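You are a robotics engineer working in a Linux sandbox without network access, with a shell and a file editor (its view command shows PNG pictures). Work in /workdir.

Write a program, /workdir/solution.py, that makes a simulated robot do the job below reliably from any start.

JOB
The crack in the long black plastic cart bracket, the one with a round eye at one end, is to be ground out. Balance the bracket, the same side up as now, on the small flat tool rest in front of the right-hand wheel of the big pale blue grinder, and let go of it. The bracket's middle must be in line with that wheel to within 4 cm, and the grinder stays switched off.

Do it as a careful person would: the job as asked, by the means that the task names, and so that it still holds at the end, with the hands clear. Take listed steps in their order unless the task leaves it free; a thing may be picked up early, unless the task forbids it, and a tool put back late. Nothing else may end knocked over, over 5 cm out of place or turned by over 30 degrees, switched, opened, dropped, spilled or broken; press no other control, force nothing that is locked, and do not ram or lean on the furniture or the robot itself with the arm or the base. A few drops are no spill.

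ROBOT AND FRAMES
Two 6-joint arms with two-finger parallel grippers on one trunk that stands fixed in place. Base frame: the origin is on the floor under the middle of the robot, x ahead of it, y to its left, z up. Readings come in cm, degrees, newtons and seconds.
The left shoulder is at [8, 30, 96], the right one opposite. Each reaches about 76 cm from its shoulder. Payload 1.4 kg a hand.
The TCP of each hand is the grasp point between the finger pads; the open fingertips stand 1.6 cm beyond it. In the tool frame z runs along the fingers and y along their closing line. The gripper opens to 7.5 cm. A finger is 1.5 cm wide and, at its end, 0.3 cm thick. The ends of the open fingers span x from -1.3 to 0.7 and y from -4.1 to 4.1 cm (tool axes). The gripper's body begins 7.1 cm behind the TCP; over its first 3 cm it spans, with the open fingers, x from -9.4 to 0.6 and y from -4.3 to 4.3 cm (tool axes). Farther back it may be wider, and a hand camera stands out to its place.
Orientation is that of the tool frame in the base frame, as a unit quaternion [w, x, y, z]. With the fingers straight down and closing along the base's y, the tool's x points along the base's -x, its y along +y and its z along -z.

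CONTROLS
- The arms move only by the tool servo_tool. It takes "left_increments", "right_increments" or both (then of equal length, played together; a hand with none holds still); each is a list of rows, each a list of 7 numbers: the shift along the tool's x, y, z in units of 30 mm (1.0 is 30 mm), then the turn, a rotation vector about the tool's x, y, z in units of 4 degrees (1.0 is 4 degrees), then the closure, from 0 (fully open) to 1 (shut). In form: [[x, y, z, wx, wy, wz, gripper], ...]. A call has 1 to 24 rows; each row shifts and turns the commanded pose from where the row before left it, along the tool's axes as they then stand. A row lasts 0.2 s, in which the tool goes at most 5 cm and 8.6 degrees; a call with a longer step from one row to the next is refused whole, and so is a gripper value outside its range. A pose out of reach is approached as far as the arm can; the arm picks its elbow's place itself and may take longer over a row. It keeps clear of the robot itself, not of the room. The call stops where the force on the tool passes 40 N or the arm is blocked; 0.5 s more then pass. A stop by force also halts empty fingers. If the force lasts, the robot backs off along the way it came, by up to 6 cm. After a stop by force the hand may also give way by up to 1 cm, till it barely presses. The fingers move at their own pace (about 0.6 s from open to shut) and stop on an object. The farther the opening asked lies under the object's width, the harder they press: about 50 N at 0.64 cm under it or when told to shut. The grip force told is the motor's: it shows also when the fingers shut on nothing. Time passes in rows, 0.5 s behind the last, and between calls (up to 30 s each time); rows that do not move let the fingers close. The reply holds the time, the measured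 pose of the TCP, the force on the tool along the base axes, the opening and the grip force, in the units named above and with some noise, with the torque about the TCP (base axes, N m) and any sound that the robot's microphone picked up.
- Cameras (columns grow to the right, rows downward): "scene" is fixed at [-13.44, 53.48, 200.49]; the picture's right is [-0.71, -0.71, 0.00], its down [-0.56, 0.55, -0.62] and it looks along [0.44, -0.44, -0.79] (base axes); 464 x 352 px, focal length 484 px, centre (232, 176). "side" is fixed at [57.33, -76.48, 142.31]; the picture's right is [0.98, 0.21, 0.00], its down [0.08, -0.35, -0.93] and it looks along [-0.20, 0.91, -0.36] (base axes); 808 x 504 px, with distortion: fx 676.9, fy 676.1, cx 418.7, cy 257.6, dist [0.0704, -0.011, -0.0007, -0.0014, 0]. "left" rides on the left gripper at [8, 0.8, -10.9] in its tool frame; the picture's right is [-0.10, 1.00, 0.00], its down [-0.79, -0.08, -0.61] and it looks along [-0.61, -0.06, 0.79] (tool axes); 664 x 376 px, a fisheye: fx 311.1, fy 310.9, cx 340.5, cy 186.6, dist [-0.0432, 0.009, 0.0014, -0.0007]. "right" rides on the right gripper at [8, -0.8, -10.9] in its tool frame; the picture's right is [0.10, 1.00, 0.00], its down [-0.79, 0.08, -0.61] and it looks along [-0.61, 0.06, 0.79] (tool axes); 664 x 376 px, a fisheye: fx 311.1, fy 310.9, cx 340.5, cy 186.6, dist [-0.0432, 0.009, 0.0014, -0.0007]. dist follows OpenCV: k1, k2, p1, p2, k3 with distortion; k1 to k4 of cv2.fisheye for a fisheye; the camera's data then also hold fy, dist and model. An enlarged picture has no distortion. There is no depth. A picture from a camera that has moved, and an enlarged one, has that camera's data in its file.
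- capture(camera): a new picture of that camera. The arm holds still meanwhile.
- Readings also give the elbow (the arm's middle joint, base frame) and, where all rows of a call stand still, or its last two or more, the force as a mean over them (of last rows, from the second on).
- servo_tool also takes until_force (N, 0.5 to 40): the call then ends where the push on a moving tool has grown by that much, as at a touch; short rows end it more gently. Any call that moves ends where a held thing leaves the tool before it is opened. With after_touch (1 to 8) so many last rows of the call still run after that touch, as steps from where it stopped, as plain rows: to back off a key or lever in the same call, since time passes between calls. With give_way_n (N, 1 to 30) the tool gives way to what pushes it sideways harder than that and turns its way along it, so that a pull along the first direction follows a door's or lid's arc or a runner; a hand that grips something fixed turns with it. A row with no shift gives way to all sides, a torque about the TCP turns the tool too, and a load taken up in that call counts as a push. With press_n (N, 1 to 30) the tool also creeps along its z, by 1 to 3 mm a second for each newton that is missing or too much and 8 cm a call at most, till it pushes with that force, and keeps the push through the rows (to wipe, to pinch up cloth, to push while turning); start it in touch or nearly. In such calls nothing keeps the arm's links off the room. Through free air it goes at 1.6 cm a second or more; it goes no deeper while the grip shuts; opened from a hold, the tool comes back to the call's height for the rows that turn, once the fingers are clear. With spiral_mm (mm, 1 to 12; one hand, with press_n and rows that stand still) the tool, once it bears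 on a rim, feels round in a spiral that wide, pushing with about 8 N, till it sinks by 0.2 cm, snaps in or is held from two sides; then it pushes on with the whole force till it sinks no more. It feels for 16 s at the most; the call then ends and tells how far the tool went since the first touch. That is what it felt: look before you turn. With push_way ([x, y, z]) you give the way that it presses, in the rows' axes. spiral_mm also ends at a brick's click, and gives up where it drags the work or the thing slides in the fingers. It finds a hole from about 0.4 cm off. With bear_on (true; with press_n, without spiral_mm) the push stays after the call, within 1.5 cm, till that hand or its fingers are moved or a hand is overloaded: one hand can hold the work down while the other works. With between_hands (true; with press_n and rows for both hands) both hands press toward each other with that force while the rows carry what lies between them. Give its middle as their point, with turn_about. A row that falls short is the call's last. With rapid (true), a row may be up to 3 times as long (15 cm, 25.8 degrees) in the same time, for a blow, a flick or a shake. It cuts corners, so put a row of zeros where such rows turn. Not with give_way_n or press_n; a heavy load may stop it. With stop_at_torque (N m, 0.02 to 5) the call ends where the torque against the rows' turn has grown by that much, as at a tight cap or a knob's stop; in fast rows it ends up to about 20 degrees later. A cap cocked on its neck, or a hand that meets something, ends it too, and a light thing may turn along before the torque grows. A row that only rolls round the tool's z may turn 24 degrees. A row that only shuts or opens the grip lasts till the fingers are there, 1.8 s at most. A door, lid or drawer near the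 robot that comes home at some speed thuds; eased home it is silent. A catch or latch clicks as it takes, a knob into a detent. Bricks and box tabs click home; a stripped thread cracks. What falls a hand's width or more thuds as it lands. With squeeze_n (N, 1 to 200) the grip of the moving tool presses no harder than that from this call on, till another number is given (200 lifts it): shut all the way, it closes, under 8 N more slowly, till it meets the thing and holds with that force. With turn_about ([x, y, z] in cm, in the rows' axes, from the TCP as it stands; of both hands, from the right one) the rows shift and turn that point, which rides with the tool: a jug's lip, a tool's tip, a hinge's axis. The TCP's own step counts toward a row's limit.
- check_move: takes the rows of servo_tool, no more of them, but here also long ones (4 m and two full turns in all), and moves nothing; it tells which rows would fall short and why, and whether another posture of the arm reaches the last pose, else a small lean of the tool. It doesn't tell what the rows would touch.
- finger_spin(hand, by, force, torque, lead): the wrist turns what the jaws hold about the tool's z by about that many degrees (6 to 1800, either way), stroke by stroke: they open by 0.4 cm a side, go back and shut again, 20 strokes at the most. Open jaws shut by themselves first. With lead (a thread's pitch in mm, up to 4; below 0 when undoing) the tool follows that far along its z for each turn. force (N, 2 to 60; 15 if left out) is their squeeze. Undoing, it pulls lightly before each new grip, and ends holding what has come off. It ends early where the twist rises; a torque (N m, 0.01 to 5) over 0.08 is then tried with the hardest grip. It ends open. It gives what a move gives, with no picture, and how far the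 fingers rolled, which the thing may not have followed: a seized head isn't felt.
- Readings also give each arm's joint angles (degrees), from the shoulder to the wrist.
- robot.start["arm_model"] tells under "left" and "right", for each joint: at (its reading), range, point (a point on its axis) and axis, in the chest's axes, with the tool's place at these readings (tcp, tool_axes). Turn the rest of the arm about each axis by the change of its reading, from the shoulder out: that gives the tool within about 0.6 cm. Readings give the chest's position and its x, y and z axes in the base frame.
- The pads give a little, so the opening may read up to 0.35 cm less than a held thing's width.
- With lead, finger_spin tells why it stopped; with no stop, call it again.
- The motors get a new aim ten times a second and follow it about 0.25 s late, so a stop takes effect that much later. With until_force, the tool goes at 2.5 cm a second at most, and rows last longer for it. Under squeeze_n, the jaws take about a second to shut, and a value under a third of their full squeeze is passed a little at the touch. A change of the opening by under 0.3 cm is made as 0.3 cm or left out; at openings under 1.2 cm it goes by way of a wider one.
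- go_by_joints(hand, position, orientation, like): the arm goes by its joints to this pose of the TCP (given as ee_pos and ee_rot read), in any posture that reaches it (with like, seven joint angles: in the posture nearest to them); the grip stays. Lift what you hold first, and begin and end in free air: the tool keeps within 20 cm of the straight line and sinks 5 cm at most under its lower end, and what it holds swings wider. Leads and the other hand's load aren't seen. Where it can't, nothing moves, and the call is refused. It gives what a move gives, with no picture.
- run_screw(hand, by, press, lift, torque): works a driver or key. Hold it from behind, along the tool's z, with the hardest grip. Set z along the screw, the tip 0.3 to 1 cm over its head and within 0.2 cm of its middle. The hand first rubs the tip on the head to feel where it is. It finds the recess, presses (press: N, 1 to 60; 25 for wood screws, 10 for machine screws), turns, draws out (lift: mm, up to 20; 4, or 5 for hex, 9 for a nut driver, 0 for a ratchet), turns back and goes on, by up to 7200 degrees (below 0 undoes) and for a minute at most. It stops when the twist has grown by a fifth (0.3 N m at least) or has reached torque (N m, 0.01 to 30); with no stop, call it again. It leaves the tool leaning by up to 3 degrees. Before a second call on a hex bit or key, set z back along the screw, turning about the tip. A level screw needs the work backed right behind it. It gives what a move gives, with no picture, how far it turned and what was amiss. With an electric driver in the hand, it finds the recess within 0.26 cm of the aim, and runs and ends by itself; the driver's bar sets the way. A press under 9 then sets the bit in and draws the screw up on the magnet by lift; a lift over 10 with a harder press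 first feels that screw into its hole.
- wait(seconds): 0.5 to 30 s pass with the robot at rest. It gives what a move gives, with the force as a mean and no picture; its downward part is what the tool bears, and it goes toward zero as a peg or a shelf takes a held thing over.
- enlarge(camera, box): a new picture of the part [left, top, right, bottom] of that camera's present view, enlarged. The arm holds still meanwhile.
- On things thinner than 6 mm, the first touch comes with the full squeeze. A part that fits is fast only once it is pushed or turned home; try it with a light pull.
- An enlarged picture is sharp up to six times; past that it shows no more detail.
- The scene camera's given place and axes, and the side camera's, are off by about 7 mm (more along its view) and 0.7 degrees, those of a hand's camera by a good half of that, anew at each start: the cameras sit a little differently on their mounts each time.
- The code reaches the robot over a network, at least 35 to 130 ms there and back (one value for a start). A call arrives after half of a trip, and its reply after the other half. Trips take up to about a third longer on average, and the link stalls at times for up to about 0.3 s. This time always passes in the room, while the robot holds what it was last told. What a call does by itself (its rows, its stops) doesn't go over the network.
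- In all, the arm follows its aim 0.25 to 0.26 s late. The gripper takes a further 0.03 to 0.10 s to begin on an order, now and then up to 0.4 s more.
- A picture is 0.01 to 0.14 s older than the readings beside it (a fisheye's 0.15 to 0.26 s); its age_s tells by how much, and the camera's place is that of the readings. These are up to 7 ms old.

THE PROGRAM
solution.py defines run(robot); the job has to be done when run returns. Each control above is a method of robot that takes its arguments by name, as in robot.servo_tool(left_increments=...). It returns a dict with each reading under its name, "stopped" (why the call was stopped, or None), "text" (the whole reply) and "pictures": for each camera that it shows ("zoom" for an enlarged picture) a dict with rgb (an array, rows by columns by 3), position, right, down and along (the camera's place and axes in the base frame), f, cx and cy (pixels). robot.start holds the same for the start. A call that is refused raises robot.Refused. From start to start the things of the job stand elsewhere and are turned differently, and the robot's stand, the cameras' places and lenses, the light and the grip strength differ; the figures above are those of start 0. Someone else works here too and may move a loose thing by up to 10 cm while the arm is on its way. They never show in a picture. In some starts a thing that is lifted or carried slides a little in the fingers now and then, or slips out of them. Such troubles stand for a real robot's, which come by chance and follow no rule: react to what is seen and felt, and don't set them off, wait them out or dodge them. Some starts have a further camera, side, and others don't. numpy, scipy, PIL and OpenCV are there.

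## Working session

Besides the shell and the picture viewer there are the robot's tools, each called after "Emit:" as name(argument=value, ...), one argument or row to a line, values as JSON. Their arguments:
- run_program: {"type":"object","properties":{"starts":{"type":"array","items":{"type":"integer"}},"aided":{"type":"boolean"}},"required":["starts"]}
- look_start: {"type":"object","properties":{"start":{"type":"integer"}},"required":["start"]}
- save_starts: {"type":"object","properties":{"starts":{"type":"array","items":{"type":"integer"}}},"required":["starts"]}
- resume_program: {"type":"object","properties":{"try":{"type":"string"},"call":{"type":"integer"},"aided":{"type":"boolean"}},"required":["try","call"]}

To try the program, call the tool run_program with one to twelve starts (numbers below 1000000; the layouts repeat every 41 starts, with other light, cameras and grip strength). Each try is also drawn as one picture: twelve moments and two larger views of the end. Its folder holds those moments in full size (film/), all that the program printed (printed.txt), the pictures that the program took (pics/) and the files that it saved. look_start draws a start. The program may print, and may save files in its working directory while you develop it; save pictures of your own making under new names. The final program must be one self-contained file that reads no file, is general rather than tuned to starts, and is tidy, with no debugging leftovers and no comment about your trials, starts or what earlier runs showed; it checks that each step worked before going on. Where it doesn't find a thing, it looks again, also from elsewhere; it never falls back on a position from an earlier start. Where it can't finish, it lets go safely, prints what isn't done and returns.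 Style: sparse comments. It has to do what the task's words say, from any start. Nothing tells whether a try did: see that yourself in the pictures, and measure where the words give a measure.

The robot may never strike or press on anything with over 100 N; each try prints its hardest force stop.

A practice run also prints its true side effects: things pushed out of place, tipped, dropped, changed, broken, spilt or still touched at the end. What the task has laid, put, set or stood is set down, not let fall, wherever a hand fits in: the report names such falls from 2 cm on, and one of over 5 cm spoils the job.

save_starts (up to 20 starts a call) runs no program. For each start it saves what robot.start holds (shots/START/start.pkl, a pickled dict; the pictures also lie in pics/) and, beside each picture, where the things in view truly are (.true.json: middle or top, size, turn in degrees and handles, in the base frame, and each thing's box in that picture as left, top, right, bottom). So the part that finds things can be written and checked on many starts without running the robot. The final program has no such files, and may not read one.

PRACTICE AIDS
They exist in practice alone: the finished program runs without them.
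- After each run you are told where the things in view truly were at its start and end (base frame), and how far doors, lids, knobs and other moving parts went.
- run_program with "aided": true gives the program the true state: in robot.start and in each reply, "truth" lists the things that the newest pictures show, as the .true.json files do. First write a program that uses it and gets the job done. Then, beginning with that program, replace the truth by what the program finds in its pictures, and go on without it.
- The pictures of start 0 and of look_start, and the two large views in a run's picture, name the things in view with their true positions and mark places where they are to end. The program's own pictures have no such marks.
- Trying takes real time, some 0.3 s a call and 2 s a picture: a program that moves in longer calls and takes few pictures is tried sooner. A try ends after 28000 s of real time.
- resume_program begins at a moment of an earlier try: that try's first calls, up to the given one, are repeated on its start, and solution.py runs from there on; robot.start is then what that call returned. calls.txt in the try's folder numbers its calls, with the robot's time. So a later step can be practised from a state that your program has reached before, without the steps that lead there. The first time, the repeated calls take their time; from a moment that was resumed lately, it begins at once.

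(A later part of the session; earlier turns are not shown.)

Emit:
run_program(
  starts=[123,166,209,252,295,338,381,424,467,510,553,600],
)

```text
start 123: the program ran to its end; ended at 127 s after 93 calls; force stops 0; side effects: none; picture: runs/019_start123/film.png
truly, at the start (base frame, cm): cracked cart bracket middle [54.6, 5.8, 91.9], turned -83.0 degrees; drill bit middle [54.8, -28.1, 90.2], turned 6.0 degrees; drill bit middle [55.0, -28.7, 90.2], turned 6.0 degrees; drill bit middle [55.1, -29.4, 90.2], turned 6.0 degrees; drill bit middle [55.2, -30.0, 90.2], turned 6.0 degrees; drill bit middle [55.3, -30.7, 90.2], turned 6.0 degrees; drill bit middle [55.4, -31.4, 90.2], turned 6.0 degrees; drill bit middle [55.6, -32.0, 90.2], turned 6.0 degrees; plastic offcut middle [61.0, -31.9, 90.2], turned -122.0 degrees; thread die middle [59.4, -43.5, 90.4], turned -90.0 degrees; backing pad middle [58.5, -12.1, 91.2], turned -90.0 degrees; hex nut middle [66.1, -30.2, 90.9], turned 17.0 degrees; shallow tin middle [67.0, -29.4, 91.5], turned -90.0 degrees; tap wrench middle [63.7, -43.8, 91.9], turned -60.0 degrees; big grinder switch middle [57.3, 12.5, 94.2], turned to -25.0 degrees (shut -25.0, open 25.0); brass cap middle [72.4, -23.9, 90.4], turned -90.0 degrees
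truly, at the end (base frame, cm): cracked cart bracket middle [53.9, -9.1, 105.3], turned -90.0 degrees; drill bit middle [54.8, -28.1, 90.2], turned 6.0 degrees; drill bit middle [55.0, -28.7, 90.2], turned 6.0 degrees; drill bit middle [55.1, -29.4, 90.2], turned 6.0 degrees; drill bit middle [55.2, -30.0, 90.2], turned 6.0 degrees; drill bit middle [55.3, -30.7, 90.2], turned 6.0 degrees; drill bit middle [55.4, -31.4, 90.2], turned 6.0 degrees; drill bit middle [55.6, -32.0, 90.2], turned 6.0 degrees; big grinder left eye shield middle [56.3, 37.0, 114.5], turned to -48.0 degrees (shut -48.0, open 160.0); plastic offcut middle [61.0, -31.9, 90.2], turned -122.0 degrees; thread die middle [59.4, -43.5, 90.4], turned -90.0 degrees; big grinder switch middle [57.3, 12.5, 94.2], turned to -25.0 degrees (shut -25.0, open 25.0); backing pad middle [58.5, -12.1, 91.2], turned -90.0 degrees; tap wrench middle [63.7, -43.8, 91.9], turned -60.0 degrees; fine grinding wheel middle [67.0, 37.0, 106.2], turned to 0.0 degrees (shut 0.0, open 360.0); shallow tin middle [67.0, -29.4, 91.5], turned -90.0 degrees
truly, parts that move: big grinder switch turns from -25 (shut) to 25 (open) degrees: -25 at the start, -25 to -25 on the way, -25 at the end; big grinder left eye shield turns from -48 (shut) to 160 (open) degrees: -48 at the start, -48 to -48 on the way, -48 at the end; fine grinding wheel turns from 0 (shut) to 360 (open) degrees: 0 at the start, 0 to 0 on the way, 0 at the end; coarse grinding wheel turns from 0 (shut) to 360 (open) degrees: 0 at the start, 0 to 0 on the way, 0 at the end; big grinder right eye shield turns from -48 (shut) to 160 (open) degrees: 160 at the start, 160 to 160 on the way, 160 at the end; small grinding wheel turns from 0 (shut) to 360 (open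) degrees: 0 at the start, 0 to 0 on the way, 0 at the end; small grinder right eye shield turns from -48 (shut) to 160 (open) degrees: 160 at the start, 160 to 160 on the way, 160 at the end
The bracket is balanced on the rest.

start 166: the program ran to its end; ended at 118 s after 91 calls; force stops 0; side effects: none; picture: runs/019_start166/film.png
truly, at the start (base frame, cm): cracked cart bracket middle [58.4, 9.1, 91.9], turned -90.0 degrees; drill bit middle [59.8, -28.1, 90.2], turned 6.0 degrees; drill bit middle [60.0, -28.7, 90.2], turned 6.0 degrees; drill bit middle [60.1, -29.4, 90.2], turned 6.0 degrees; drill bit middle [60.2, -30.0, 90.2], turned 6.0 degrees; drill bit middle [60.3, -30.7, 90.2], turned 6.0 degrees; drill bit middle [60.4, -31.4, 90.2], turned 6.0 degrees; drill bit middle [60.6, -32.0, 90.2], turned 6.0 degrees; plastic offcut middle [66.0, -31.9, 90.2], turned -122.0 degrees; thread die middle [64.4, -43.5, 90.4], turned -90.0 degrees; big grinder switch middle [62.3, 12.5, 94.2], turned to -25.0 degrees (shut -25.0, open 25.0); backing pad middle [63.5, -12.1, 91.2], turned -90.0 degrees; hex nut middle [71.1, -30.2, 90.9], turned 17.0 degrees; tap wrench middle [68.7, -43.8, 91.9], turned -60.0 degrees; shallow tin middle [72.0, -29.4, 91.5], turned -90.0 degrees; big grinder left eye shield middle [61.3, 37.0, 114.5], turned to -48.0 degrees (shut -48.0, open 160.0)
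truly, at the end (base frame, cm): cracked cart bracket middle [59.1, -9.2, 105.3], turned -89.0 degrees; drill bit middle [59.8, -28.1, 90.2], turned 6.0 degrees; drill bit middle [60.0, -28.7, 90.2], turned 6.0 degrees; drill bit middle [60.1, -29.4, 90.2], turned 6.0 degrees; drill bit middle [60.2, -30.0, 90.2], turned 6.0 degrees; drill bit middle [60.3, -30.7, 90.2], turned 6.0 degrees; drill bit middle [60.4, -31.4, 90.2], turned 6.0 degrees; drill bit middle [60.6, -32.0, 90.2], turned 6.0 degrees; big grinder left eye shield middle [61.3, 37.0, 114.5], turned to -48.0 degrees (shut -48.0, open 160.0); plastic offcut middle [66.0, -31.9, 90.2], turned -122.0 degrees; thread die middle [64.4, -43.5, 90.4], turned -90.0 degrees; big grinder switch middle [62.3, 12.5, 94.2], turned to -25.0 degrees (shut -25.0, open 25.0); backing pad middle [63.5, -12.1, 91.2], turned -90.0 degrees; tap wrench middle [68.7, -43.8, 91.9], turned -60.0 degrees
truly, parts that move: big grinder switch turns from -25 (shut) to 25 (open) degrees: -25 at the start, -25 to -25 on the way, -25 at the end; big grinder left eye shield turns from -48 (shut) to 160 (open) degrees: -48 at the start, -48 to -48 on the way, -48 at the end; coarse grinding wheel turns from 0 (shut) to 360 (open) degrees: 0 at the start, 0 to 0 on the way, 0 at the end; big grinder right eye shield turns from -48 (shut) to 160 (open) degrees: 160 at the start, 160 to 160 on the way, 160 at the end; fine grinding wheel turns from 0 (shut) to 360 (open) degrees: 0 at the start, 0 to 0 on the way, 0 at the end; small grinder right eye shield turns from -48 (shut) to 160 (open) degrees: 160 at the start, 160 to 160 on the way, 160 at the end; small grinding wheel turns from 0 (shut) to 360 (open) degrees: 0 at the start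, 0 to 0 on the way, 0 at the end
The bracket is balanced on the rest.

start 209: the program ran to its end; ended at 111 s after 86 calls; force stops 0; side effects: none; picture: runs/019_start209/film.png
truly, at the start (base frame, cm): cracked cart bracket middle [58.8, 12.6, 91.9], turned 92.0 degrees; drill bit middle [59.8, -28.1, 90.2], turned 6.0 degrees; drill bit middle [60.0, -28.7, 90.2], turned 6.0 degrees; drill bit middle [60.1, -29.4, 90.2], turned 6.0 degrees; drill bit middle [60.2, -30.0, 90.2], turned 6.0 degrees; drill bit middle [60.3, -30.7, 90.2], turned 6.0 degrees; drill bit middle [60.4, -31.4, 90.2], turned 6.0 degrees; drill bit middle [60.6, -32.0, 90.2], turned 6.0 degrees; plastic offcut middle [66.0, -31.9, 90.2], turned -122.0 degrees; thread die middle [64.4, -43.5, 90.4], turned -90.0 degrees; big grinder switch middle [62.3, 12.5, 94.2], turned to -25.0 degrees (shut -25.0, open 25.0); backing pad middle [63.5, -12.1, 91.2], turned -90.0 degrees; tap wrench middle [68.7, -43.8, 91.9], turned -60.0 degrees; shallow tin middle [72.0, -29.4, 91.5], turned -90.0 degrees; big grinder left eye shield middle [61.3, 37.0, 114.5], turned to -48.0 degrees (shut -48.0, open 160.0); fine grinding wheel middle [72.0, 37.0, 106.2], turned to 0.0 degrees (shut 0.0, open 360.0)
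truly, at the end (base frame, cm): cracked cart bracket middle [59.0, -7.6, 105.3], turned 89.0 degrees; drill bit middle [59.8, -28.1, 90.2], turned 6.0 degrees; drill bit middle [60.0, -28.7, 90.2], turned 6.0 degrees; drill bit middle [60.1, -29.4, 90.2], turned 6.0 degrees; drill bit middle [60.2, -30.0, 90.2], turned 6.0 degrees; drill bit middle [60.3, -30.7, 90.2], turned 6.0 degrees; drill bit middle [60.4, -31.4, 90.2], turned 6.0 degrees; drill bit middle [60.6, -32.0, 90.2], turned 6.0 degrees; big grinder left eye shield middle [61.3, 37.0, 114.5], turned to -48.0 degrees (shut -48.0, open 160.0); plastic offcut middle [66.0, -31.9, 90.2], turned -122.0 degrees; thread die middle [64.4, -43.5, 90.4], turned -90.0 degrees; big grinder switch middle [62.3, 12.5, 94.2], turned to -25.0 degrees (shut -25.0, open 25.0); backing pad middle [63.5, -12.1, 91.2], turned -90.0 degrees; tap wrench middle [68.7, -43.8, 91.9], turned -60.0 degrees
truly, parts that move: big grinder switch turns from -25 (shut) to 25 (open) degrees: -25 at the start, -25 to -25 on the way, -25 at the end; big grinder left eye shield turns from -48 (shut) to 160 (open) degrees: -48 at the start, -48 to -48 on the way, -48 at the end; fine grinding wheel turns from 0 (shut) to 360 (open) degrees: 0 at the start, 0 to 0 on the way, 0 at the end; coarse grinding wheel turns from 0 (shut) to 360 (open) degrees: 0 at the start, 0 to 0 on the way, 0 at the end; big grinder right eye shield turns from -48 (shut) to 160 (open) degrees: 160 at the start, 160 to 160 on the way, 160 at the end
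The bracket is balanced on the rest.

start 252: the program ran to its end; ended at 120 s after 91 calls; force stops 0; side effects: none; picture: runs/019_start252/film.png
truly, at the start (base frame, cm): cracked cart bracket middle [49.0, 7.6, 91.9], turned -93.0 degrees; drill bit middle [49.8, -28.1, 90.2], turned 6.0 degrees; drill bit middle [50.0, -28.7, 90.2], turned 6.0 degrees; drill bit middle [50.1, -29.4, 90.2], turned 6.0 degrees; drill bit middle [50.2, -30.0, 90.2], turned 6.0 degrees; drill bit middle [50.3, -30.7, 90.2], turned 6.0 degrees; drill bit middle [50.4, -31.4, 90.2], turned 6.0 degrees; drill bit middle [50.6, -32.0, 90.2], turned 6.0 degrees; plastic offcut middle [56.0, -31.9, 90.2], turned -122.0 degrees; thread die middle [54.4, -43.5, 90.4], turned -90.0 degrees; hex nut middle [61.1, -30.2, 90.9], turned 17.0 degrees; shallow tin middle [62.0, -29.4, 91.5], turned -90.0 degrees; backing pad middle [53.5, -12.1, 91.2], turned -90.0 degrees; tap wrench middle [58.7, -43.8, 91.9], turned -60.0 degrees; big grinder switch middle [52.3, 12.5, 94.2], turned to -25.0 degrees (shut -25.0, open 25.0); brass cap middle [67.4, -23.9, 90.4], turned -90.0 degrees
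truly, at the end (base frame, cm): cracked cart bracket middle [48.7, -8.9, 105.3], turned -89.0 degrees; drill bit middle [49.8, -28.1, 90.2], turned 6.0 degrees; drill bit middle [50.0, -28.7, 90.2], turned 6.0 degrees; drill bit middle [50.1, -29.4, 90.2], turned 6.0 degrees; drill bit middle [50.2, -30.0, 90.2], turned 6.0 degrees; drill bit middle [50.3, -30.7, 90.2], turned 6.0 degrees; drill bit middle [50.4, -31.4, 90.2], turned 6.0 degrees; drill bit middle [50.6, -32.0, 90.2], turned 6.0 degrees; big grinder left eye shield middle [51.3, 37.0, 114.5], turned to -48.0 degrees (shut -48.0, open 160.0); plastic offcut middle [56.0, -31.9, 90.2], turned -122.0 degrees; thread die middle [54.4, -43.5, 90.4], turned -90.0 degrees; big grinder switch middle [52.3, 12.5, 94.2], turned to -25.0 degrees (shut -25.0, open 25.0); backing pad middle [53.5, -12.1, 91.2], turned -90.0 degrees; tap wrench middle [58.7, -43.8, 91.9], turned -60.0 degrees; fine grinding wheel middle [62.0, 37.0, 106.2], turned to 0.0 degrees (shut 0.0, open 360.0); hex nut middle [61.1, -30.2, 90.9], turned 17.0 degrees
truly, parts that move: big grinder switch turns from -25 (shut) to 25 (open) degrees: -25 at the start, -25 to -25 on the way, -25 at the end; big grinder left eye shield turns from -48 (shut) to 160 (open) degrees: -48 at the start, -48 to -48 on the way, -48 at the end; fine grinding wheel turns from 0 (shut) to 360 (open) degrees: 0 at the start, 0 to 0 on the way, 0 at the end; coarse grinding wheel turns from 0 (shut) to 360 (open) degrees: 0 at the start, 0 to 0 on the way, 0 at the end; big grinder right eye shield turns from -48 (shut) to 160 (open) degrees: 160 at the start, 160 to 160 on the way, 160 at the end; small grinding wheel turns from 0 (shut) to 360 (open) degrees: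 0 at the start, 0 to 0 on the way, 0 at the end; small grinder right eye shield turns from -48 (shut) to 160 (open) degrees: 160 at the start, 160 to 160 on the way, 160 at the end
The bracket is balanced on the rest.

start 295: the program ran to its end; ended at 123 s after 93 calls; force stops 0; side effects: none; picture: runs/019_start295/film.png
truly, at the start (base frame, cm): cracked cart bracket middle [54.2, 16.1, 91.9], turned -94.0 degrees; drill bit middle [54.8, -28.1, 90.2], turned 6.0 degrees; drill bit middle [55.0, -28.7, 90.2], turned 6.0 degrees; drill bit middle [55.1, -29.4, 90.2], turned 6.0 degrees; drill bit middle [55.2, -30.0, 90.2], turned 6.0 degrees; drill bit middle [55.3, -30.7, 90.2], turned 6.0 degrees; drill bit middle [55.4, -31.4, 90.2], turned 6.0 degrees; drill bit middle [55.6, -32.0, 90.2], turned 6.0 degrees; plastic offcut middle [61.0, -31.9, 90.2], turned -122.0 degrees; thread die middle [59.4, -43.5, 90.4], turned -90.0 degrees; backing pad middle [58.5, -12.1, 91.2], turned -90.0 degrees; hex nut middle [66.1, -30.2, 90.9], turned 17.0 degrees; shallow tin middle [67.0, -29.4, 91.5], turned -90.0 degrees; tap wrench middle [63.7, -43.8, 91.9], turned -60.0 degrees; big grinder switch middle [57.3, 12.5, 94.2], turned to -25.0 degrees (shut -25.0, open 25.0); brass cap middle [72.4, -23.9, 90.4], turned -90.0 degrees
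truly, at the end (base frame, cm): cracked cart bracket middle [54.0, -9.0, 105.3], turned -89.0 degrees; drill bit middle [54.8, -28.1, 90.2], turned 6.0 degrees; drill bit middle [55.0, -28.7, 90.2], turned 6.0 degrees; drill bit middle [55.1, -29.4, 90.2], turned 6.0 degrees; drill bit middle [55.2, -30.0, 90.2], turned 6.0 degrees; drill bit middle [55.3, -30.7, 90.2], turned 6.0 degrees; drill bit middle [55.4, -31.4, 90.2], turned 6.0 degrees; drill bit middle [55.6, -32.0, 90.2], turned 6.0 degrees; big grinder left eye shield middle [56.3, 37.0, 114.5], turned to -48.0 degrees (shut -48.0, open 160.0); plastic offcut middle [61.0, -31.9, 90.2], turned -122.0 degrees; thread die middle [59.4, -43.5, 90.4], turned -90.0 degrees; big grinder switch middle [57.3, 12.5, 94.2], turned to -25.0 degrees (shut -25.0, open 25.0); backing pad middle [58.5, -12.1, 91.2], turned -90.0 degrees; tap wrench middle [63.7, -43.8, 91.9], turned -60.0 degrees; fine grinding wheel middle [67.0, 37.0, 106.2], turned to 0.0 degrees (shut 0.0, open 360.0); hex nut middle [66.1, -30.2, 90.9], turned 17.0 degrees
truly, parts that move: big grinder switch turns from -25 (shut) to 25 (open) degrees: -25 at the start, -25 to -25 on the way, -25 at the end; big grinder left eye shield turns from -48 (shut) to 160 (open) degrees: -48 at the start, -48 to -48 on the way, -48 at the end; fine grinding wheel turns from 0 (shut) to 360 (open) degrees: 0 at the start, 0 to 0 on the way, 0 at the end; coarse grinding wheel turns from 0 (shut) to 360 (open) degrees: 0 at the start, 0 to 0 on the way, 0 at the end; big grinder right eye shield turns from -48 (shut) to 160 (open) degrees: 160 at the start, 160 to 160 on the way, 160 at the end; small grinding wheel turns from 0 (shut) to 360 (open) degrees: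 0 at the start, 0 to 0 on the way, 0 at the end; small grinder right eye shield turns from -48 (shut) to 160 (open) degrees: 160 at the start, 160 to 160 on the way, 160 at the end
The bracket is balanced on the rest.

start 338: the program ran to its end; ended at 99 s after 78 calls; force stops 0; side effects: none; picture: runs/019_start338/film.png
truly, at the start (base frame, cm): cracked cart bracket middle [54.6, 21.1, 91.9], turned 84.0 degrees; drill bit middle [55.6, -27.0, 90.2], turned 6.0 degrees; drill bit middle [55.4, -26.4, 90.2], turned 6.0 degrees; drill bit middle [55.3, -25.7, 90.2], turned 6.0 degrees; drill bit middle [55.2, -25.0, 90.2], turned 6.0 degrees; drill bit middle [55.1, -24.4, 90.2], turned 6.0 degrees; drill bit middle [55.0, -23.7, 90.2], turned 6.0 degrees; drill bit middle [54.8, -23.1, 90.2], turned 6.0 degrees; plastic offcut middle [61.0, -26.9, 90.2], turned -122.0 degrees; thread die middle [59.4, -38.5, 90.4], turned -90.0 degrees; big grinder switch middle [57.3, 17.5, 94.2], turned to -25.0 degrees (shut -25.0, open 25.0); tap wrench middle [63.7, -38.8, 91.9], turned -60.0 degrees; hex nut middle [66.1, -25.2, 90.9], turned 17.0 degrees; shallow tin middle [67.0, -24.4, 91.5], turned -90.0 degrees; washer middle [68.2, -24.1, 90.5], turned -149.0 degrees; backing pad middle [58.5, -7.1, 91.2], turned -90.0 degrees
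truly, at the end (base frame, cm): cracked cart bracket middle [53.4, -2.4, 105.3], turned 92.0 degrees; drill bit middle [55.6, -27.0, 90.2], turned 6.0 degrees; drill bit middle [55.4, -26.4, 90.2], turned 6.0 degrees; drill bit middle [55.3, -25.7, 90.2], turned 6.0 degrees; drill bit middle [55.2, -25.0, 90.2], turned 6.0 degrees; drill bit middle [55.1, -24.4, 90.2], turned 6.0 degrees; drill bit middle [55.0, -23.7, 90.2], turned 6.0 degrees; drill bit middle [54.8, -23.1, 90.2], turned 6.0 degrees; big grinder left eye shield middle [56.3, 42.0, 114.5], turned to -48.0 degrees (shut -48.0, open 160.0); big grinder switch middle [57.3, 17.5, 94.2], turned to -25.0 degrees (shut -25.0, open 25.0); thread die middle [59.4, -38.5, 90.4], turned -90.0 degrees; plastic offcut middle [61.0, -26.9, 90.2], turned -122.0 degrees; tap wrench middle [63.7, -38.8, 91.9], turned -60.0 degrees; fine grinding wheel middle [67.0, 42.0, 106.2], turned to 0.0 degrees (shut 0.0, open 360.0); hex nut middle [66.1, -25.2, 90.9], turned 17.0 degrees; backing pad middle [58.5, -7.1, 91.2], turned -90.0 degrees
truly, parts that move: big grinder switch turns from -25 (shut) to 25 (open) degrees: -25 at the start, -25 to -25 on the way, -25 at the end; big grinder left eye shield turns from -48 (shut) to 160 (open) degrees: -48 at the start, -48 to -48 on the way, -48 at the end; fine grinding wheel turns from 0 (shut) to 360 (open) degrees: 0 at the start, 0 to 0 on the way, 0 at the end; coarse grinding wheel turns from 0 (shut) to 360 (open) degrees: 0 at the start, 0 to 0 on the way, 0 at the end; big grinder right eye shield turns from -48 (shut) to 160 (open) degrees: 160 at the start, 160 to 160 on the way, 160 at the end; small grinding wheel turns from 0 (shut) to 360 (open) degrees: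 0 at the start, 0 to 0 on the way, 0 at the end; small grinder right eye shield turns from -48 (shut) to 160 (open) degrees: 160 at the start, 160 to 160 on the way, 160 at the end
The bracket is balanced on the rest.

start 381: the program ran to its end; ended at 105 s after 88 calls; force stops 0; side effects: none; picture: runs/019_start381/film.png
truly, at the start (base frame, cm): cracked cart bracket middle [54.5, 10.2, 91.9], turned 93.0 degrees; drill bit middle [54.8, -28.1, 90.2], turned 6.0 degrees; drill bit middle [55.0, -28.7, 90.2], turned 6.0 degrees; drill bit middle [55.1, -29.4, 90.2], turned 6.0 degrees; drill bit middle [55.2, -30.0, 90.2], turned 6.0 degrees; drill bit middle [55.3, -30.7, 90.2], turned 6.0 degrees; drill bit middle [55.4, -31.4, 90.2], turned 6.0 degrees; drill bit middle [55.6, -32.0, 90.2], turned 6.0 degrees; plastic offcut middle [61.0, -31.9, 90.2], turned -122.0 degrees; thread die middle [59.4, -43.5, 90.4], turned -90.0 degrees; backing pad middle [58.5, -12.1, 91.2], turned -90.0 degrees; hex nut middle [66.1, -30.2, 90.9], turned 17.0 degrees; shallow tin middle [67.0, -29.4, 91.5], turned -90.0 degrees; tap wrench middle [63.7, -43.8, 91.9], turned -60.0 degrees; washer middle [68.2, -29.1, 90.5], turned -149.0 degrees; hex nut middle [68.6, -27.9, 90.9], turned -165.0 degrees
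truly, at the end (base frame, cm): cracked cart bracket middle [53.8, -7.5, 105.3], turned 90.0 degrees; drill bit middle [54.8, -28.1, 90.2], turned 6.0 degrees; drill bit middle [55.0, -28.7, 90.2], turned 6.0 degrees; drill bit middle [55.1, -29.4, 90.2], turned 6.0 degrees; drill bit middle [55.2, -30.0, 90.2], turned 6.0 degrees; drill bit middle [55.3, -30.7, 90.2], turned 6.0 degrees; drill bit middle [55.4, -31.4, 90.2], turned 6.0 degrees; drill bit middle [55.6, -32.0, 90.2], turned 6.0 degrees; big grinder left eye shield middle [56.3, 37.0, 114.5], turned to -48.0 degrees (shut -48.0, open 160.0); plastic offcut middle [61.0, -31.9, 90.2], turned -122.0 degrees; thread die middle [59.4, -43.5, 90.4], turned -90.0 degrees; big grinder switch middle [57.3, 12.5, 94.2], turned to -25.0 degrees (shut -25.0, open 25.0); backing pad middle [58.5, -12.1, 91.2], turned -90.0 degrees; tap wrench middle [63.7, -43.8, 91.9], turned -60.0 degrees; fine grinding wheel middle [67.0, 37.0, 106.2], turned to 0.0 degrees (shut 0.0, open 360.0); hex nut middle [66.1, -30.2, 90.9], turned 17.0 degrees
truly, parts that move: big grinder left eye shield turns from -48 (shut) to 160 (open) degrees: -48 at the start, -48 to -48 on the way, -48 at the end; big grinder switch turns from -25 (shut) to 25 (open) degrees: -25 at the start, -25 to -25 on the way, -25 at the end; fine grinding wheel turns from 0 (shut) to 360 (open) degrees: 0 at the start, 0 to 0 on the way, 0 at the end; coarse grinding wheel turns from 0 (shut) to 360 (open) degrees: 0 at the start, 0 to 0 on the way, 0 at the end; big grinder right eye shield turns from -48 (shut) to 160 (open) degrees: 160 at the start, 160 to 160 on the way, 160 at the end; small grinding wheel turns from 0 (shut) to 360 (open) degrees: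 0 at the start, 0 to 0 on the way, 0 at the end
The bracket is balanced on the rest.

start 424: the program ran to its end; ended at 249 s after 194 calls; force stops 0; side effects: none; picture: runs/019_start424/film.png
truly, at the start (base frame, cm): cracked cart bracket middle [54.5, 14.0, 91.9], turned 89.0 degrees; drill bit middle [55.6, -27.0, 90.2], turned 6.0 degrees; drill bit middle [55.4, -26.4, 90.2], turned 6.0 degrees; drill bit middle [55.3, -25.7, 90.2], turned 6.0 degrees; drill bit middle [55.2, -25.0, 90.2], turned 6.0 degrees; drill bit middle [55.1, -24.4, 90.2], turned 6.0 degrees; drill bit middle [55.0, -23.7, 90.2], turned 6.0 degrees; drill bit middle [54.8, -23.1, 90.2], turned 6.0 degrees; thread die middle [59.4, -38.5, 90.4], turned -90.0 degrees; plastic offcut middle [61.0, -26.9, 90.2], turned -122.0 degrees; big grinder switch middle [57.3, 17.5, 94.2], turned to -25.0 degrees (shut -25.0, open 25.0); tap wrench middle [63.7, -38.8, 91.9], turned -60.0 degrees; hex nut middle [66.1, -25.2, 90.9], turned 17.0 degrees; shallow tin middle [67.0, -24.4, 91.5], turned -90.0 degrees; washer middle [68.2, -24.1, 90.5], turned -149.0 degrees; backing pad middle [58.5, -7.1, 91.2], turned -90.0 degrees
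truly, at the end (base frame, cm): cracked cart bracket middle [53.9, -2.3, 105.3], turned 90.0 degrees; drill bit middle [55.6, -27.0, 90.2], turned 6.0 degrees; drill bit middle [55.4, -26.4, 90.2], turned 6.0 degrees; drill bit middle [55.3, -25.7, 90.2], turned 6.0 degrees; drill bit middle [55.2, -25.0, 90.2], turned 6.0 degrees; drill bit middle [55.1, -24.4, 90.2], turned 6.0 degrees; drill bit middle [55.0, -23.7, 90.2], turned 6.0 degrees; drill bit middle [54.8, -23.1, 90.2], turned 6.0 degrees; big grinder left eye shield middle [56.3, 42.0, 114.5], turned to -48.0 degrees (shut -48.0, open 160.0); big grinder switch middle [57.3, 17.5, 94.2], turned to -25.0 degrees (shut -25.0, open 25.0); thread die middle [59.4, -38.5, 90.4], turned -90.0 degrees; plastic offcut middle [61.0, -26.9, 90.2], turned -122.0 degrees; tap wrench middle [63.7, -38.8, 91.9], turned -60.0 degrees; fine grinding wheel middle [67.0, 42.0, 106.2], turned to 0.0 degrees (shut 0.0, open 360.0); hex nut middle [66.1, -25.2, 90.9], turned 17.0 degrees; backing pad middle [58.5, -7.1, 91.2], turned -90.0 degrees
truly, parts that move: big grinder switch turns from -25 (shut) to 25 (open) degrees: -25 at the start, -25 to -25 on the way, -25 at the end; big grinder left eye shield turns from -48 (shut) to 160 (open) degrees: -48 at the start, -48 to -48 on the way, -48 at the end; fine grinding wheel turns from 0 (shut) to 360 (open) degrees: 0 at the start, 0 to 0 on the way, 0 at the end; coarse grinding wheel turns from 0 (shut) to 360 (open) degrees: 0 at the start, 0 to 0 on the way, 0 at the end; big grinder right eye shield turns from -48 (shut) to 160 (open) degrees: 160 at the start, 160 to 160 on the way, 160 at the end; small grinding wheel turns from 0 (shut) to 360 (open) degrees: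 0 at the start, 0 to 0 on the way, 0 at the end; small grinder right eye shield turns from -48 (shut) to 160 (open) degrees: 160 at the start, 160 to 160 on the way, 160 at the end
Setback: the right arm stopped in row 3 (right hand): the held thing left the tool; the commanded pose is now the measured one
The bracket is balanced on the rest.

start 467: the program ran to its end; ended at 130 s after 99 calls; force stops 0; side effects: none; picture: runs/019_start467/film.png
truly, at the start (base frame, cm): cracked cart bracket middle [49.1, 12.3, 91.9], turned -89.0 degrees; drill bit middle [50.6, -27.0, 90.2], turned 6.0 degrees; drill bit middle [50.4, -26.4, 90.2], turned 6.0 degrees; drill bit middle [50.3, -25.7, 90.2], turned 6.0 degrees; drill bit middle [50.2, -25.0, 90.2], turned 6.0 degrees; drill bit middle [50.1, -24.4, 90.2], turned 6.0 degrees; drill bit middle [50.0, -23.7, 90.2], turned 6.0 degrees; drill bit middle [49.8, -23.1, 90.2], turned 6.0 degrees; plastic offcut middle [56.0, -26.9, 90.2], turned -122.0 degrees; thread die middle [54.4, -38.5, 90.4], turned -90.0 degrees; tap wrench middle [58.7, -38.8, 91.9], turned -60.0 degrees; hex nut middle [61.1, -25.2, 90.9], turned 17.0 degrees; shallow tin middle [62.0, -24.4, 91.5], turned -90.0 degrees; washer middle [63.2, -24.1, 90.5], turned -149.0 degrees; hex nut middle [63.6, -22.9, 90.9], turned -165.0 degrees; big grinder switch middle [52.3, 17.5, 94.2], turned to -25.0 degrees (shut -25.0, open 25.0)
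truly, at the end (base frame, cm): cracked cart bracket middle [48.9, -3.9, 105.3], turned -89.0 degrees; drill bit middle [50.6, -27.0, 90.2], turned 6.0 degrees; drill bit middle [50.4, -26.4, 90.2], turned 6.0 degrees; drill bit middle [50.3, -25.7, 90.2], turned 6.0 degrees; drill bit middle [50.2, -25.0, 90.2], turned 6.0 degrees; drill bit middle [50.1, -24.4, 90.2], turned 6.0 degrees; drill bit middle [50.0, -23.7, 90.2], turned 6.0 degrees; drill bit middle [49.8, -23.1, 90.2], turned 6.0 degrees; big grinder left eye shield middle [51.3, 42.0, 114.5], turned to -48.0 degrees (shut -48.0, open 160.0); big grinder switch middle [52.3, 17.5, 94.2], turned to -25.0 degrees (shut -25.0, open 25.0); thread die middle [54.4, -38.5, 90.4], turned -90.0 degrees; plastic offcut middle [56.0, -26.9, 90.2], turned -122.0 degrees; tap wrench middle [58.7, -38.8, 91.9], turned -60.0 degrees; hex nut middle [61.1, -25.2, 90.9], turned 17.0 degrees; fine grinding wheel middle [62.0, 42.0, 106.2], turned to 0.0 degrees (shut 0.0, open 360.0); shallow tin middle [62.0, -24.4, 91.5], turned -90.0 degrees
truly, parts that move: big grinder switch turns from -25 (shut) to 25 (open) degrees: -25 at the start, -25 to -25 on the way, -25 at the end; big grinder left eye shield turns from -48 (shut) to 160 (open) degrees: -48 at the start, -48 to -48 on the way, -48 at the end; fine grinding wheel turns from 0 (shut) to 360 (open) degrees: 0 at the start, 0 to 0 on the way, 0 at the end; coarse grinding wheel turns from 0 (shut) to 360 (open) degrees: 0 at the start, 0 to 0 on the way, 0 at the end; big grinder right eye shield turns from -48 (shut) to 160 (open) degrees: 160 at the start, 160 to 160 on the way, 160 at the end; small grinding wheel turns from 0 (shut) to 360 (open) degrees: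 0 at the start, 0 to 0 on the way, 0 at the end; small grinder right eye shield turns from -48 (shut) to 160 (open) degrees: 160 at the start, 160 to 160 on the way, 160 at the end
The bracket is balanced on the rest.

start 510: the program ran to its end; ended at 119 s after 93 calls; force stops 0; side effects: none; picture: runs/019_start510/film.png
truly, at the start (base frame, cm): cracked cart bracket middle [48.5, 6.4, 91.9], turned -91.0 degrees; drill bit middle [50.0, -28.7, 90.2], turned 6.0 degrees; drill bit middle [49.8, -28.1, 90.2], turned 6.0 degrees; drill bit middle [50.1, -29.4, 90.2], turned 6.0 degrees; drill bit middle [50.2, -30.0, 90.2], turned 6.0 degrees; drill bit middle [50.3, -30.7, 90.2], turned 6.0 degrees; drill bit middle [50.4, -31.4, 90.2], turned 6.0 degrees; drill bit middle [50.6, -32.0, 90.2], turned 6.0 degrees; plastic offcut middle [56.0, -31.9, 90.2], turned -122.0 degrees; thread die middle [54.4, -43.5, 90.4], turned -90.0 degrees; hex nut middle [61.1, -30.2, 90.9], turned 17.0 degrees; shallow tin middle [62.0, -29.4, 91.5], turned -90.0 degrees; backing pad middle [53.5, -12.1, 91.2], turned -90.0 degrees; tap wrench middle [58.7, -43.8, 91.9], turned -60.0 degrees; washer middle [63.2, -29.1, 90.5], turned -149.0 degrees; brass cap middle [67.4, -23.9, 90.4], turned -90.0 degrees
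truly, at the end (base frame, cm): cracked cart bracket middle [48.9, -8.9, 105.3], turned -89.0 degrees; drill bit middle [49.8, -28.1, 90.2], turned 6.0 degrees; drill bit middle [50.0, -28.7, 90.2], turned 6.0 degrees; drill bit middle [50.1, -29.4, 90.2], turned 6.0 degrees; drill bit middle [50.2, -30.0, 90.2], turned 6.0 degrees; drill bit middle [50.3, -30.7, 90.2], turned 6.0 degrees; drill bit middle [50.4, -31.4, 90.2], turned 6.0 degrees; drill bit middle [50.6, -32.0, 90.2], turned 6.0 degrees; big grinder left eye shield middle [51.3, 37.0, 114.5], turned to -48.0 degrees (shut -48.0, open 160.0); plastic offcut middle [56.0, -31.9, 90.2], turned -122.0 degrees; thread die middle [54.4, -43.5, 90.4], turned -90.0 degrees; big grinder switch middle [52.3, 12.5, 94.2], turned to -25.0 degrees (shut -25.0, open 25.0); backing pad middle [53.5, -12.1, 91.2], turned -90.0 degrees; tap wrench middle [58.7, -43.8, 91.9], turned -60.0 degrees; fine grinding wheel middle [62.0, 37.0, 106.2], turned to 0.0 degrees (shut 0.0, open 360.0); hex nut middle [61.1, -30.2, 90.9], turned 17.0 degrees
truly, parts that move: big grinder left eye shield turns from -48 (shut) to 160 (open) degrees: -48 at the start, -48 to -48 on the way, -48 at the end; big grinder switch turns from -25 (shut) to 25 (open) degrees: -25 at the start, -25 to -25 on the way, -25 at the end; fine grinding wheel turns from 0 (shut) to 360 (open) degrees: 0 at the start, 0 to 0 on the way, 0 at the end; coarse grinding wheel turns from 0 (shut) to 360 (open) degrees: 0 at the start, 0 to 0 on the way, 0 at the end; big grinder right eye shield turns from -48 (shut) to 160 (open) degrees: 160 at the start, 160 to 160 on the way, 160 at the end; small grinding wheel turns from 0 (shut) to 360 (open) degrees: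 0 at the start, 0 to 0 on the way, 0 at the end; small grinder right eye shield turns from -48 (shut) to 160 (open) degrees: 160 at the start, 160 to 160 on the way, 160 at the end
The bracket is balanced on the rest.

start 553: the program ran to its end; ended at 123 s after 93 calls; force stops 0; side effects: none; picture: runs/019_start553/film.png
truly, at the start (base frame, cm): cracked cart bracket middle [54.0, 12.4, 91.9], turned -94.0 degrees; drill bit middle [54.8, -23.1, 90.2], turned 6.0 degrees; thread die middle [59.4, -38.5, 90.4], turned -90.0 degrees; plastic offcut middle [61.0, -26.9, 90.2], turned -122.0 degrees; big grinder switch middle [57.3, 17.5, 94.2], turned to -25.0 degrees (shut -25.0, open 25.0); tap wrench middle [63.7, -38.8, 91.9], turned -60.0 degrees; shallow tin middle [67.0, -24.4, 91.5], turned -90.0 degrees; backing pad middle [58.5, -7.1, 91.2], turned -90.0 degrees; big grinder left eye shield middle [56.3, 42.0, 114.5], turned to -48.0 degrees (shut -48.0, open 160.0); fine grinding wheel middle [67.0, 42.0, 106.2], turned to 0.0 degrees (shut 0.0, open 360.0); brass cap middle [72.4, -18.9, 90.4], turned -90.0 degrees; steel shim middle [73.6, -37.0, 90.1], turned -66.0 degrees; gusset plate middle [70.5, -9.0, 90.1], turned -50.0 degrees; small grinding wheel middle [63.5, 56.8, 103.0], turned to 0.0 degrees (shut 0.0, open 360.0); solder spool middle [75.2, -13.7, 91.5], turned -55.0 degrees; white filler rod middle [78.0, -40.0, 90.4], turned 13.0 degrees
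truly, at the end (base frame, cm): cracked cart bracket middle [54.0, -4.0, 105.3], turned -89.0 degrees; drill bit middle [55.4, -26.4, 90.2], turned 6.0 degrees; drill bit middle [55.6, -27.0, 90.2], turned 6.0 degrees; drill bit middle [55.3, -25.7, 90.2], turned 6.0 degrees; drill bit middle [55.2, -25.0, 90.2], turned 6.0 degrees; drill bit middle [55.1, -24.4, 90.2], turned 6.0 degrees; drill bit middle [55.0, -23.7, 90.2], turned 6.0 degrees; drill bit middle [54.8, -23.1, 90.2], turned 6.0 degrees; big grinder left eye shield middle [56.3, 42.0, 114.5], turned to -48.0 degrees (shut -48.0, open 160.0); big grinder switch middle [57.3, 17.5, 94.2], turned to -25.0 degrees (shut -25.0, open 25.0); thread die middle [59.4, -38.5, 90.4], turned -90.0 degrees; plastic offcut middle [61.0, -26.9, 90.2], turned -122.0 degrees; tap wrench middle [63.7, -38.8, 91.9], turned -60.0 degrees; backing pad middle [58.5, -7.1, 91.2], turned -90.0 degrees; fine grinding wheel middle [67.0, 42.0, 106.2], turned to 0.0 degrees (shut 0.0, open 360.0); shallow tin middle [67.0, -24.4, 91.5], turned -90.0 degrees
truly, parts that move: big grinder switch turns from -25 (shut) to 25 (open) degrees: -25 at the start, -25 to -25 on the way, -25 at the end; big grinder left eye shield turns from -48 (shut) to 160 (open) degrees: -48 at the start, -48 to -48 on the way, -48 at the end; fine grinding wheel turns from 0 (shut) to 360 (open) degrees: 0 at the start, 0 to 0 on the way, 0 at the end; small grinding wheel turns from 0 (shut) to 360 (open) degrees: 0 at the start, 0 to 0 on the way, 0 at the end; small grinder right eye shield turns from -48 (shut) to 160 (open) degrees: 160 at the start, 160 to 160 on the way, 160 at the end; big grinder right eye shield turns from -48 (shut)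 to 160 (open) degrees: 160 at the start, 160 to 160 on the way, 160 at the end; coarse grinding wheel turns from 0 (shut) to 360 (open) degrees: 0 at the start, 0 to 0 on the way, 0 at the end
The bracket is balanced on the rest.

start 600: the program ran to its end; ended at 120 s after 91 calls; force stops 0; side effects: none; picture: runs/019_start600/film.png
truly, at the start (base frame, cm): cracked cart bracket middle [49.0, 13.1, 91.9], turned -90.0 degrees; drill bit middle [50.6, -27.0, 90.2], turned 6.0 degrees; drill bit middle [50.4, -26.4, 90.2], turned 6.0 degrees; drill bit middle [50.3, -25.7, 90.2], turned 6.0 degrees; drill bit middle [50.2, -25.0, 90.2], turned 6.0 degrees; drill bit middle [50.1, -24.4, 90.2], turned 6.0 degrees; drill bit middle [50.0, -23.7, 90.2], turned 6.0 degrees; drill bit middle [49.8, -23.1, 90.2], turned 6.0 degrees; plastic offcut middle [56.0, -26.9, 90.2], turned -122.0 degrees; thread die middle [54.4, -38.5, 90.4], turned -90.0 degrees; tap wrench middle [58.7, -38.8, 91.9], turned -60.0 degrees; hex nut middle [61.1, -25.2, 90.9], turned 17.0 degrees; shallow tin middle [62.0, -24.4, 91.5], turned -90.0 degrees; big grinder switch middle [52.3, 17.5, 94.2], turned to -25.0 degrees (shut -25.0, open 25.0); backing pad middle [53.5, -7.1, 91.2], turned -90.0 degrees; steel shim middle [68.6, -37.0, 90.1], turned -66.0 degrees
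truly, at the end (base frame, cm): cracked cart bracket middle [48.8, -3.9, 105.3], turned -89.0 degrees; drill bit middle [50.6, -27.0, 90.2], turned 6.0 degrees; drill bit middle [50.4, -26.4, 90.2], turned 6.0 degrees; drill bit middle [50.3, -25.7, 90.2], turned 6.0 degrees; drill bit middle [50.2, -25.0, 90.2], turned 6.0 degrees; drill bit middle [50.1, -24.4, 90.2], turned 6.0 degrees; drill bit middle [50.0, -23.7, 90.2], turned 6.0 degrees; drill bit middle [49.8, -23.1, 90.2], turned 6.0 degrees; big grinder left eye shield middle [51.3, 42.0, 114.5], turned to -48.0 degrees (shut -48.0, open 160.0); thread die middle [54.4, -38.5, 90.4], turned -90.0 degrees; big grinder switch middle [52.3, 17.5, 94.2], turned to -25.0 degrees (shut -25.0, open 25.0); plastic offcut middle [56.0, -26.9, 90.2], turned -122.0 degrees; tap wrench middle [58.7, -38.8, 91.9], turned -60.0 degrees; hex nut middle [61.1, -25.2, 90.9], turned 17.0 degrees; fine grinding wheel middle [62.0, 42.0, 106.2], turned to 0.0 degrees (shut 0.0, open 360.0); shallow tin middle [62.0, -24.4, 91.5], turned -90.0 degrees
truly, parts that move: big grinder switch turns from -25 (shut) to 25 (open) degrees: -25 at the start, -25 to -25 on the way, -25 at the end; big grinder left eye shield turns from -48 (shut) to 160 (open) degrees: -48 at the start, -48 to -48 on the way, -48 at the end; fine grinding wheel turns from 0 (shut) to 360 (open) degrees: 0 at the start, 0 to 0 on the way, 0 at the end; coarse grinding wheel turns from 0 (shut) to 360 (open) degrees: 0 at the start, 0 to 0 on the way, 0 at the end; big grinder right eye shield turns from -48 (shut) to 160 (open) degrees: 160 at the start, 160 to 160 on the way, 160 at the end; small grinding wheel turns from 0 (shut) to 360 (open) degrees: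 0 at the start, 0 to 0 on the way, 0 at the end
The bracket is balanced on the rest.
```

View /workdir/runs/019_start424/film.png

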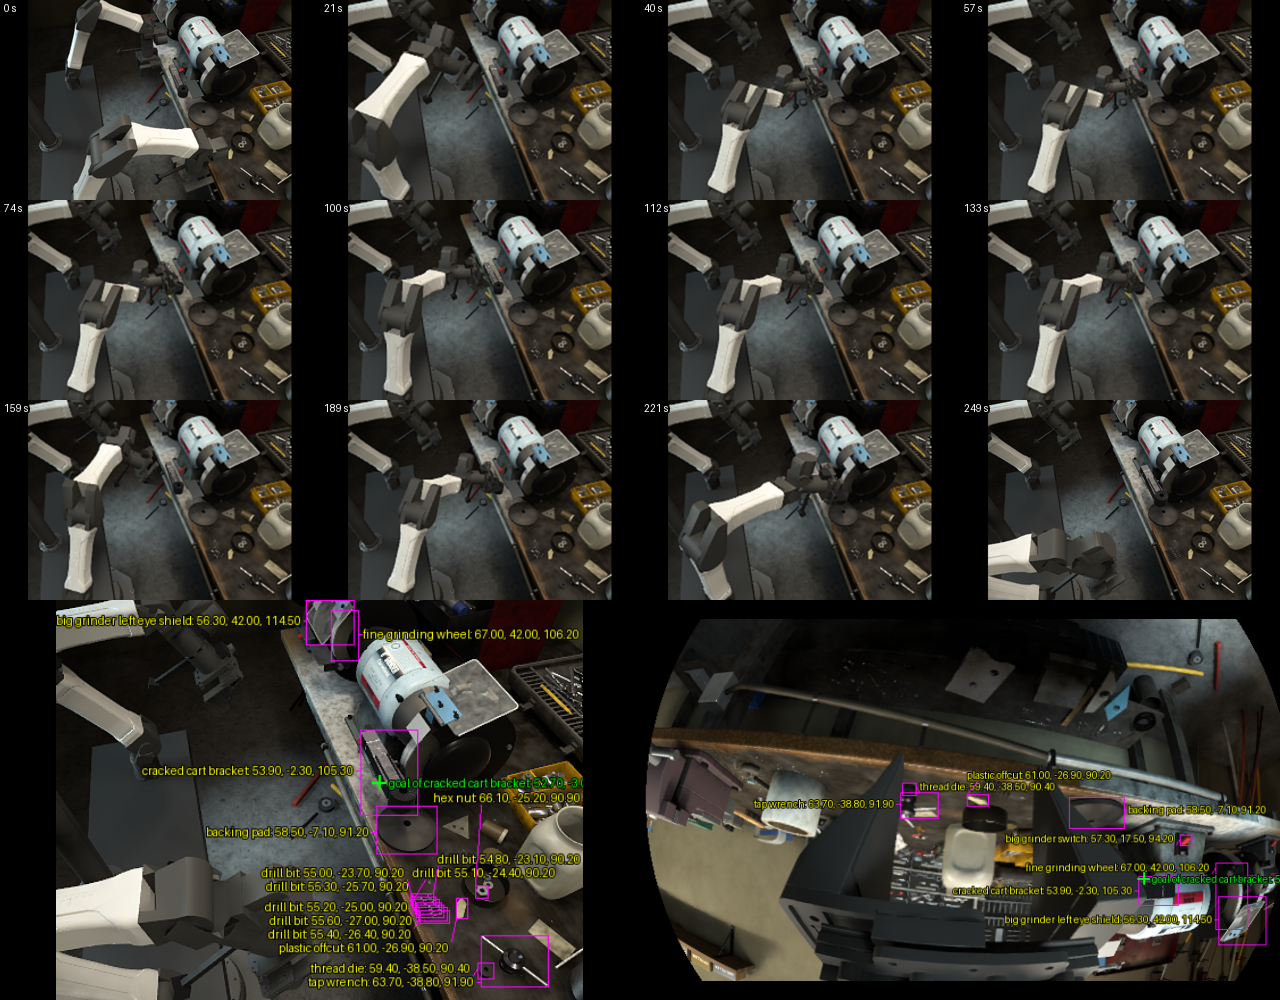

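View /workdir/runs/019_start166/film.png

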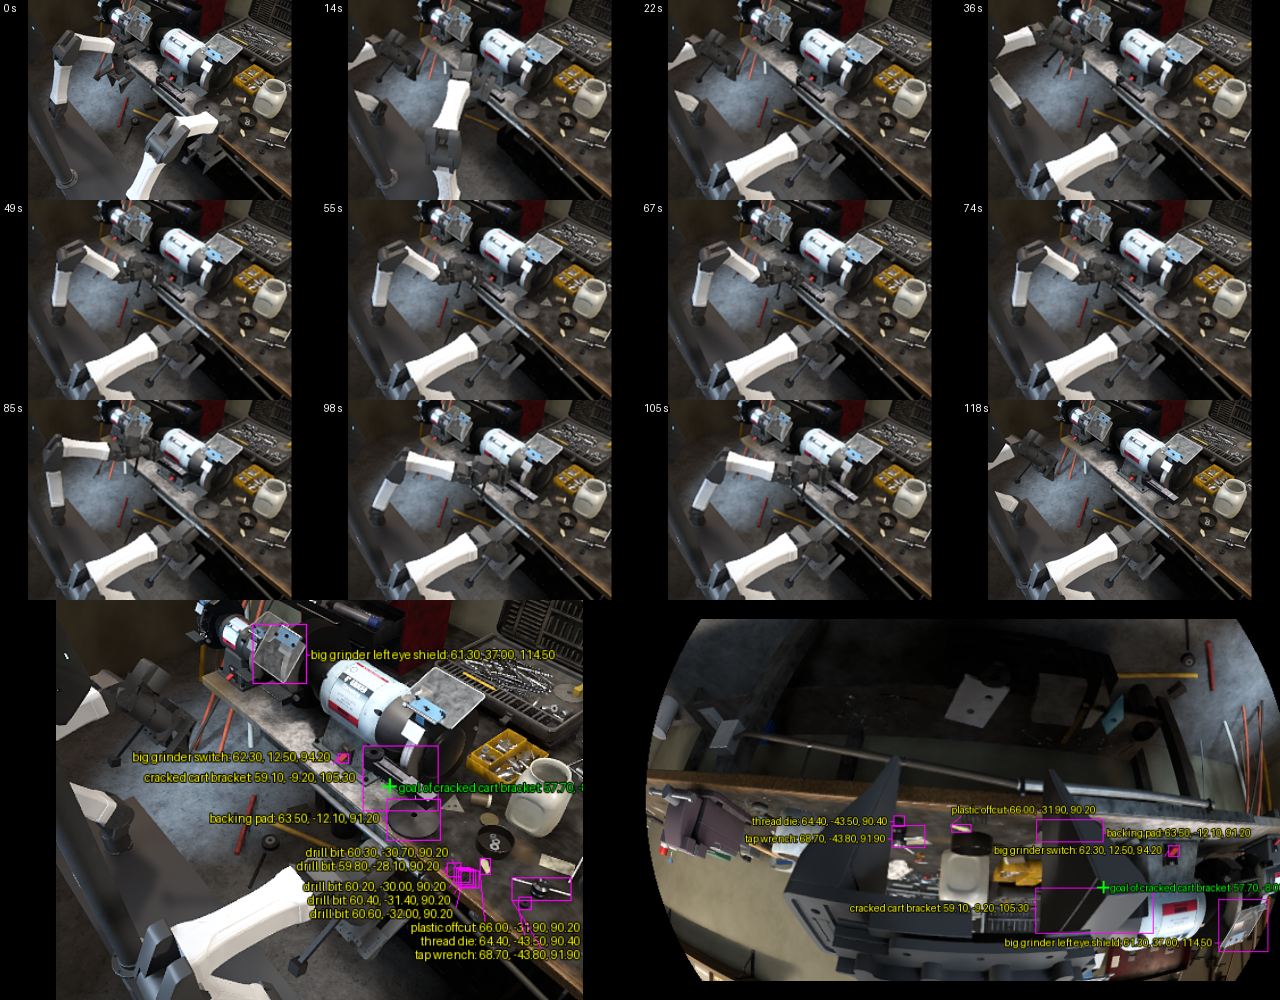

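```bash
cd /workdir/runs/019_start424; ls; grep -n "left the tool" -B8 -A6 calls.txt | cut -c1-260; sed -n 40,110p calls.txt | cut -c1-160
```

```text
calls.txt
film
film.png
pics
printed.txt
solution.py
40 55.2 s servo_tool
41 55.4 s capture
42 56.9 s servo_tool
43 57.1 s capture
44 59.0 s servo_tool
45 59.2 s capture
46 60.9 s servo_tool
47 61.0 s capture
48 63.0 s servo_tool
49 63.1 s capture
50 64.7 s servo_tool
51 64.8 s capture
52 66.4 s servo_tool
53 66.5 s capture
54 68.5 s servo_tool
55 70.1 s servo_tool
56 72.0 s servo_tool
57 73.8 s servo_tool
58 75.5 s servo_tool
59 77.3 s servo_tool
60 81.0 s servo_tool
61 82.9 s servo_tool
62 85.7 s servo_tool
63 85.9 s capture
64 90.1 s check_move
65 91.9 s servo_tool
66 93.8 s servo_tool
67 93.9 s capture
68 99.6 s servo_tool
69 99.8 s capture
70 101.5 s servo_tool
71 101.7 s capture
72 103.7 s servo_tool
73 103.8 s capture
74 105.5 s servo_tool
75 105.6 s capture
76 107.4 s servo_tool
77 107.5 s capture
78 109.0 s servo_tool
79 109.2 s capture
80 110.7 s servo_tool
81 110.9 s capture
82 112.4 s servo_tool
83 112.5 s capture
84 114.1 s servo_tool
85 114.3 s capture
86 115.8 s servo_tool
87 116.0 s capture
88 119.1 s servo_tool
89 120.8 s servo_tool
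90 121.0 s capture
91 122.5 s servo_tool
92 122.7 s capture
93 124.2 s servo_tool
94 124.3 s capture
95 125.8 s servo_tool
96 126.0 s capture
97 127.5 s servo_tool
98 127.6 s capture
99 129.1 s servo_tool
100 129.3 s capture
101 131.0 s servo_tool
102 131.2 s capture
103 132.9 s servo_tool
104 133.0 s capture
105 135.0 s servo_tool
106 135.2 s capture
107 136.8 s servo_tool
108 138.5 s wait
109 140.6 s servo_tool
110 142.4 s servo_tool
```

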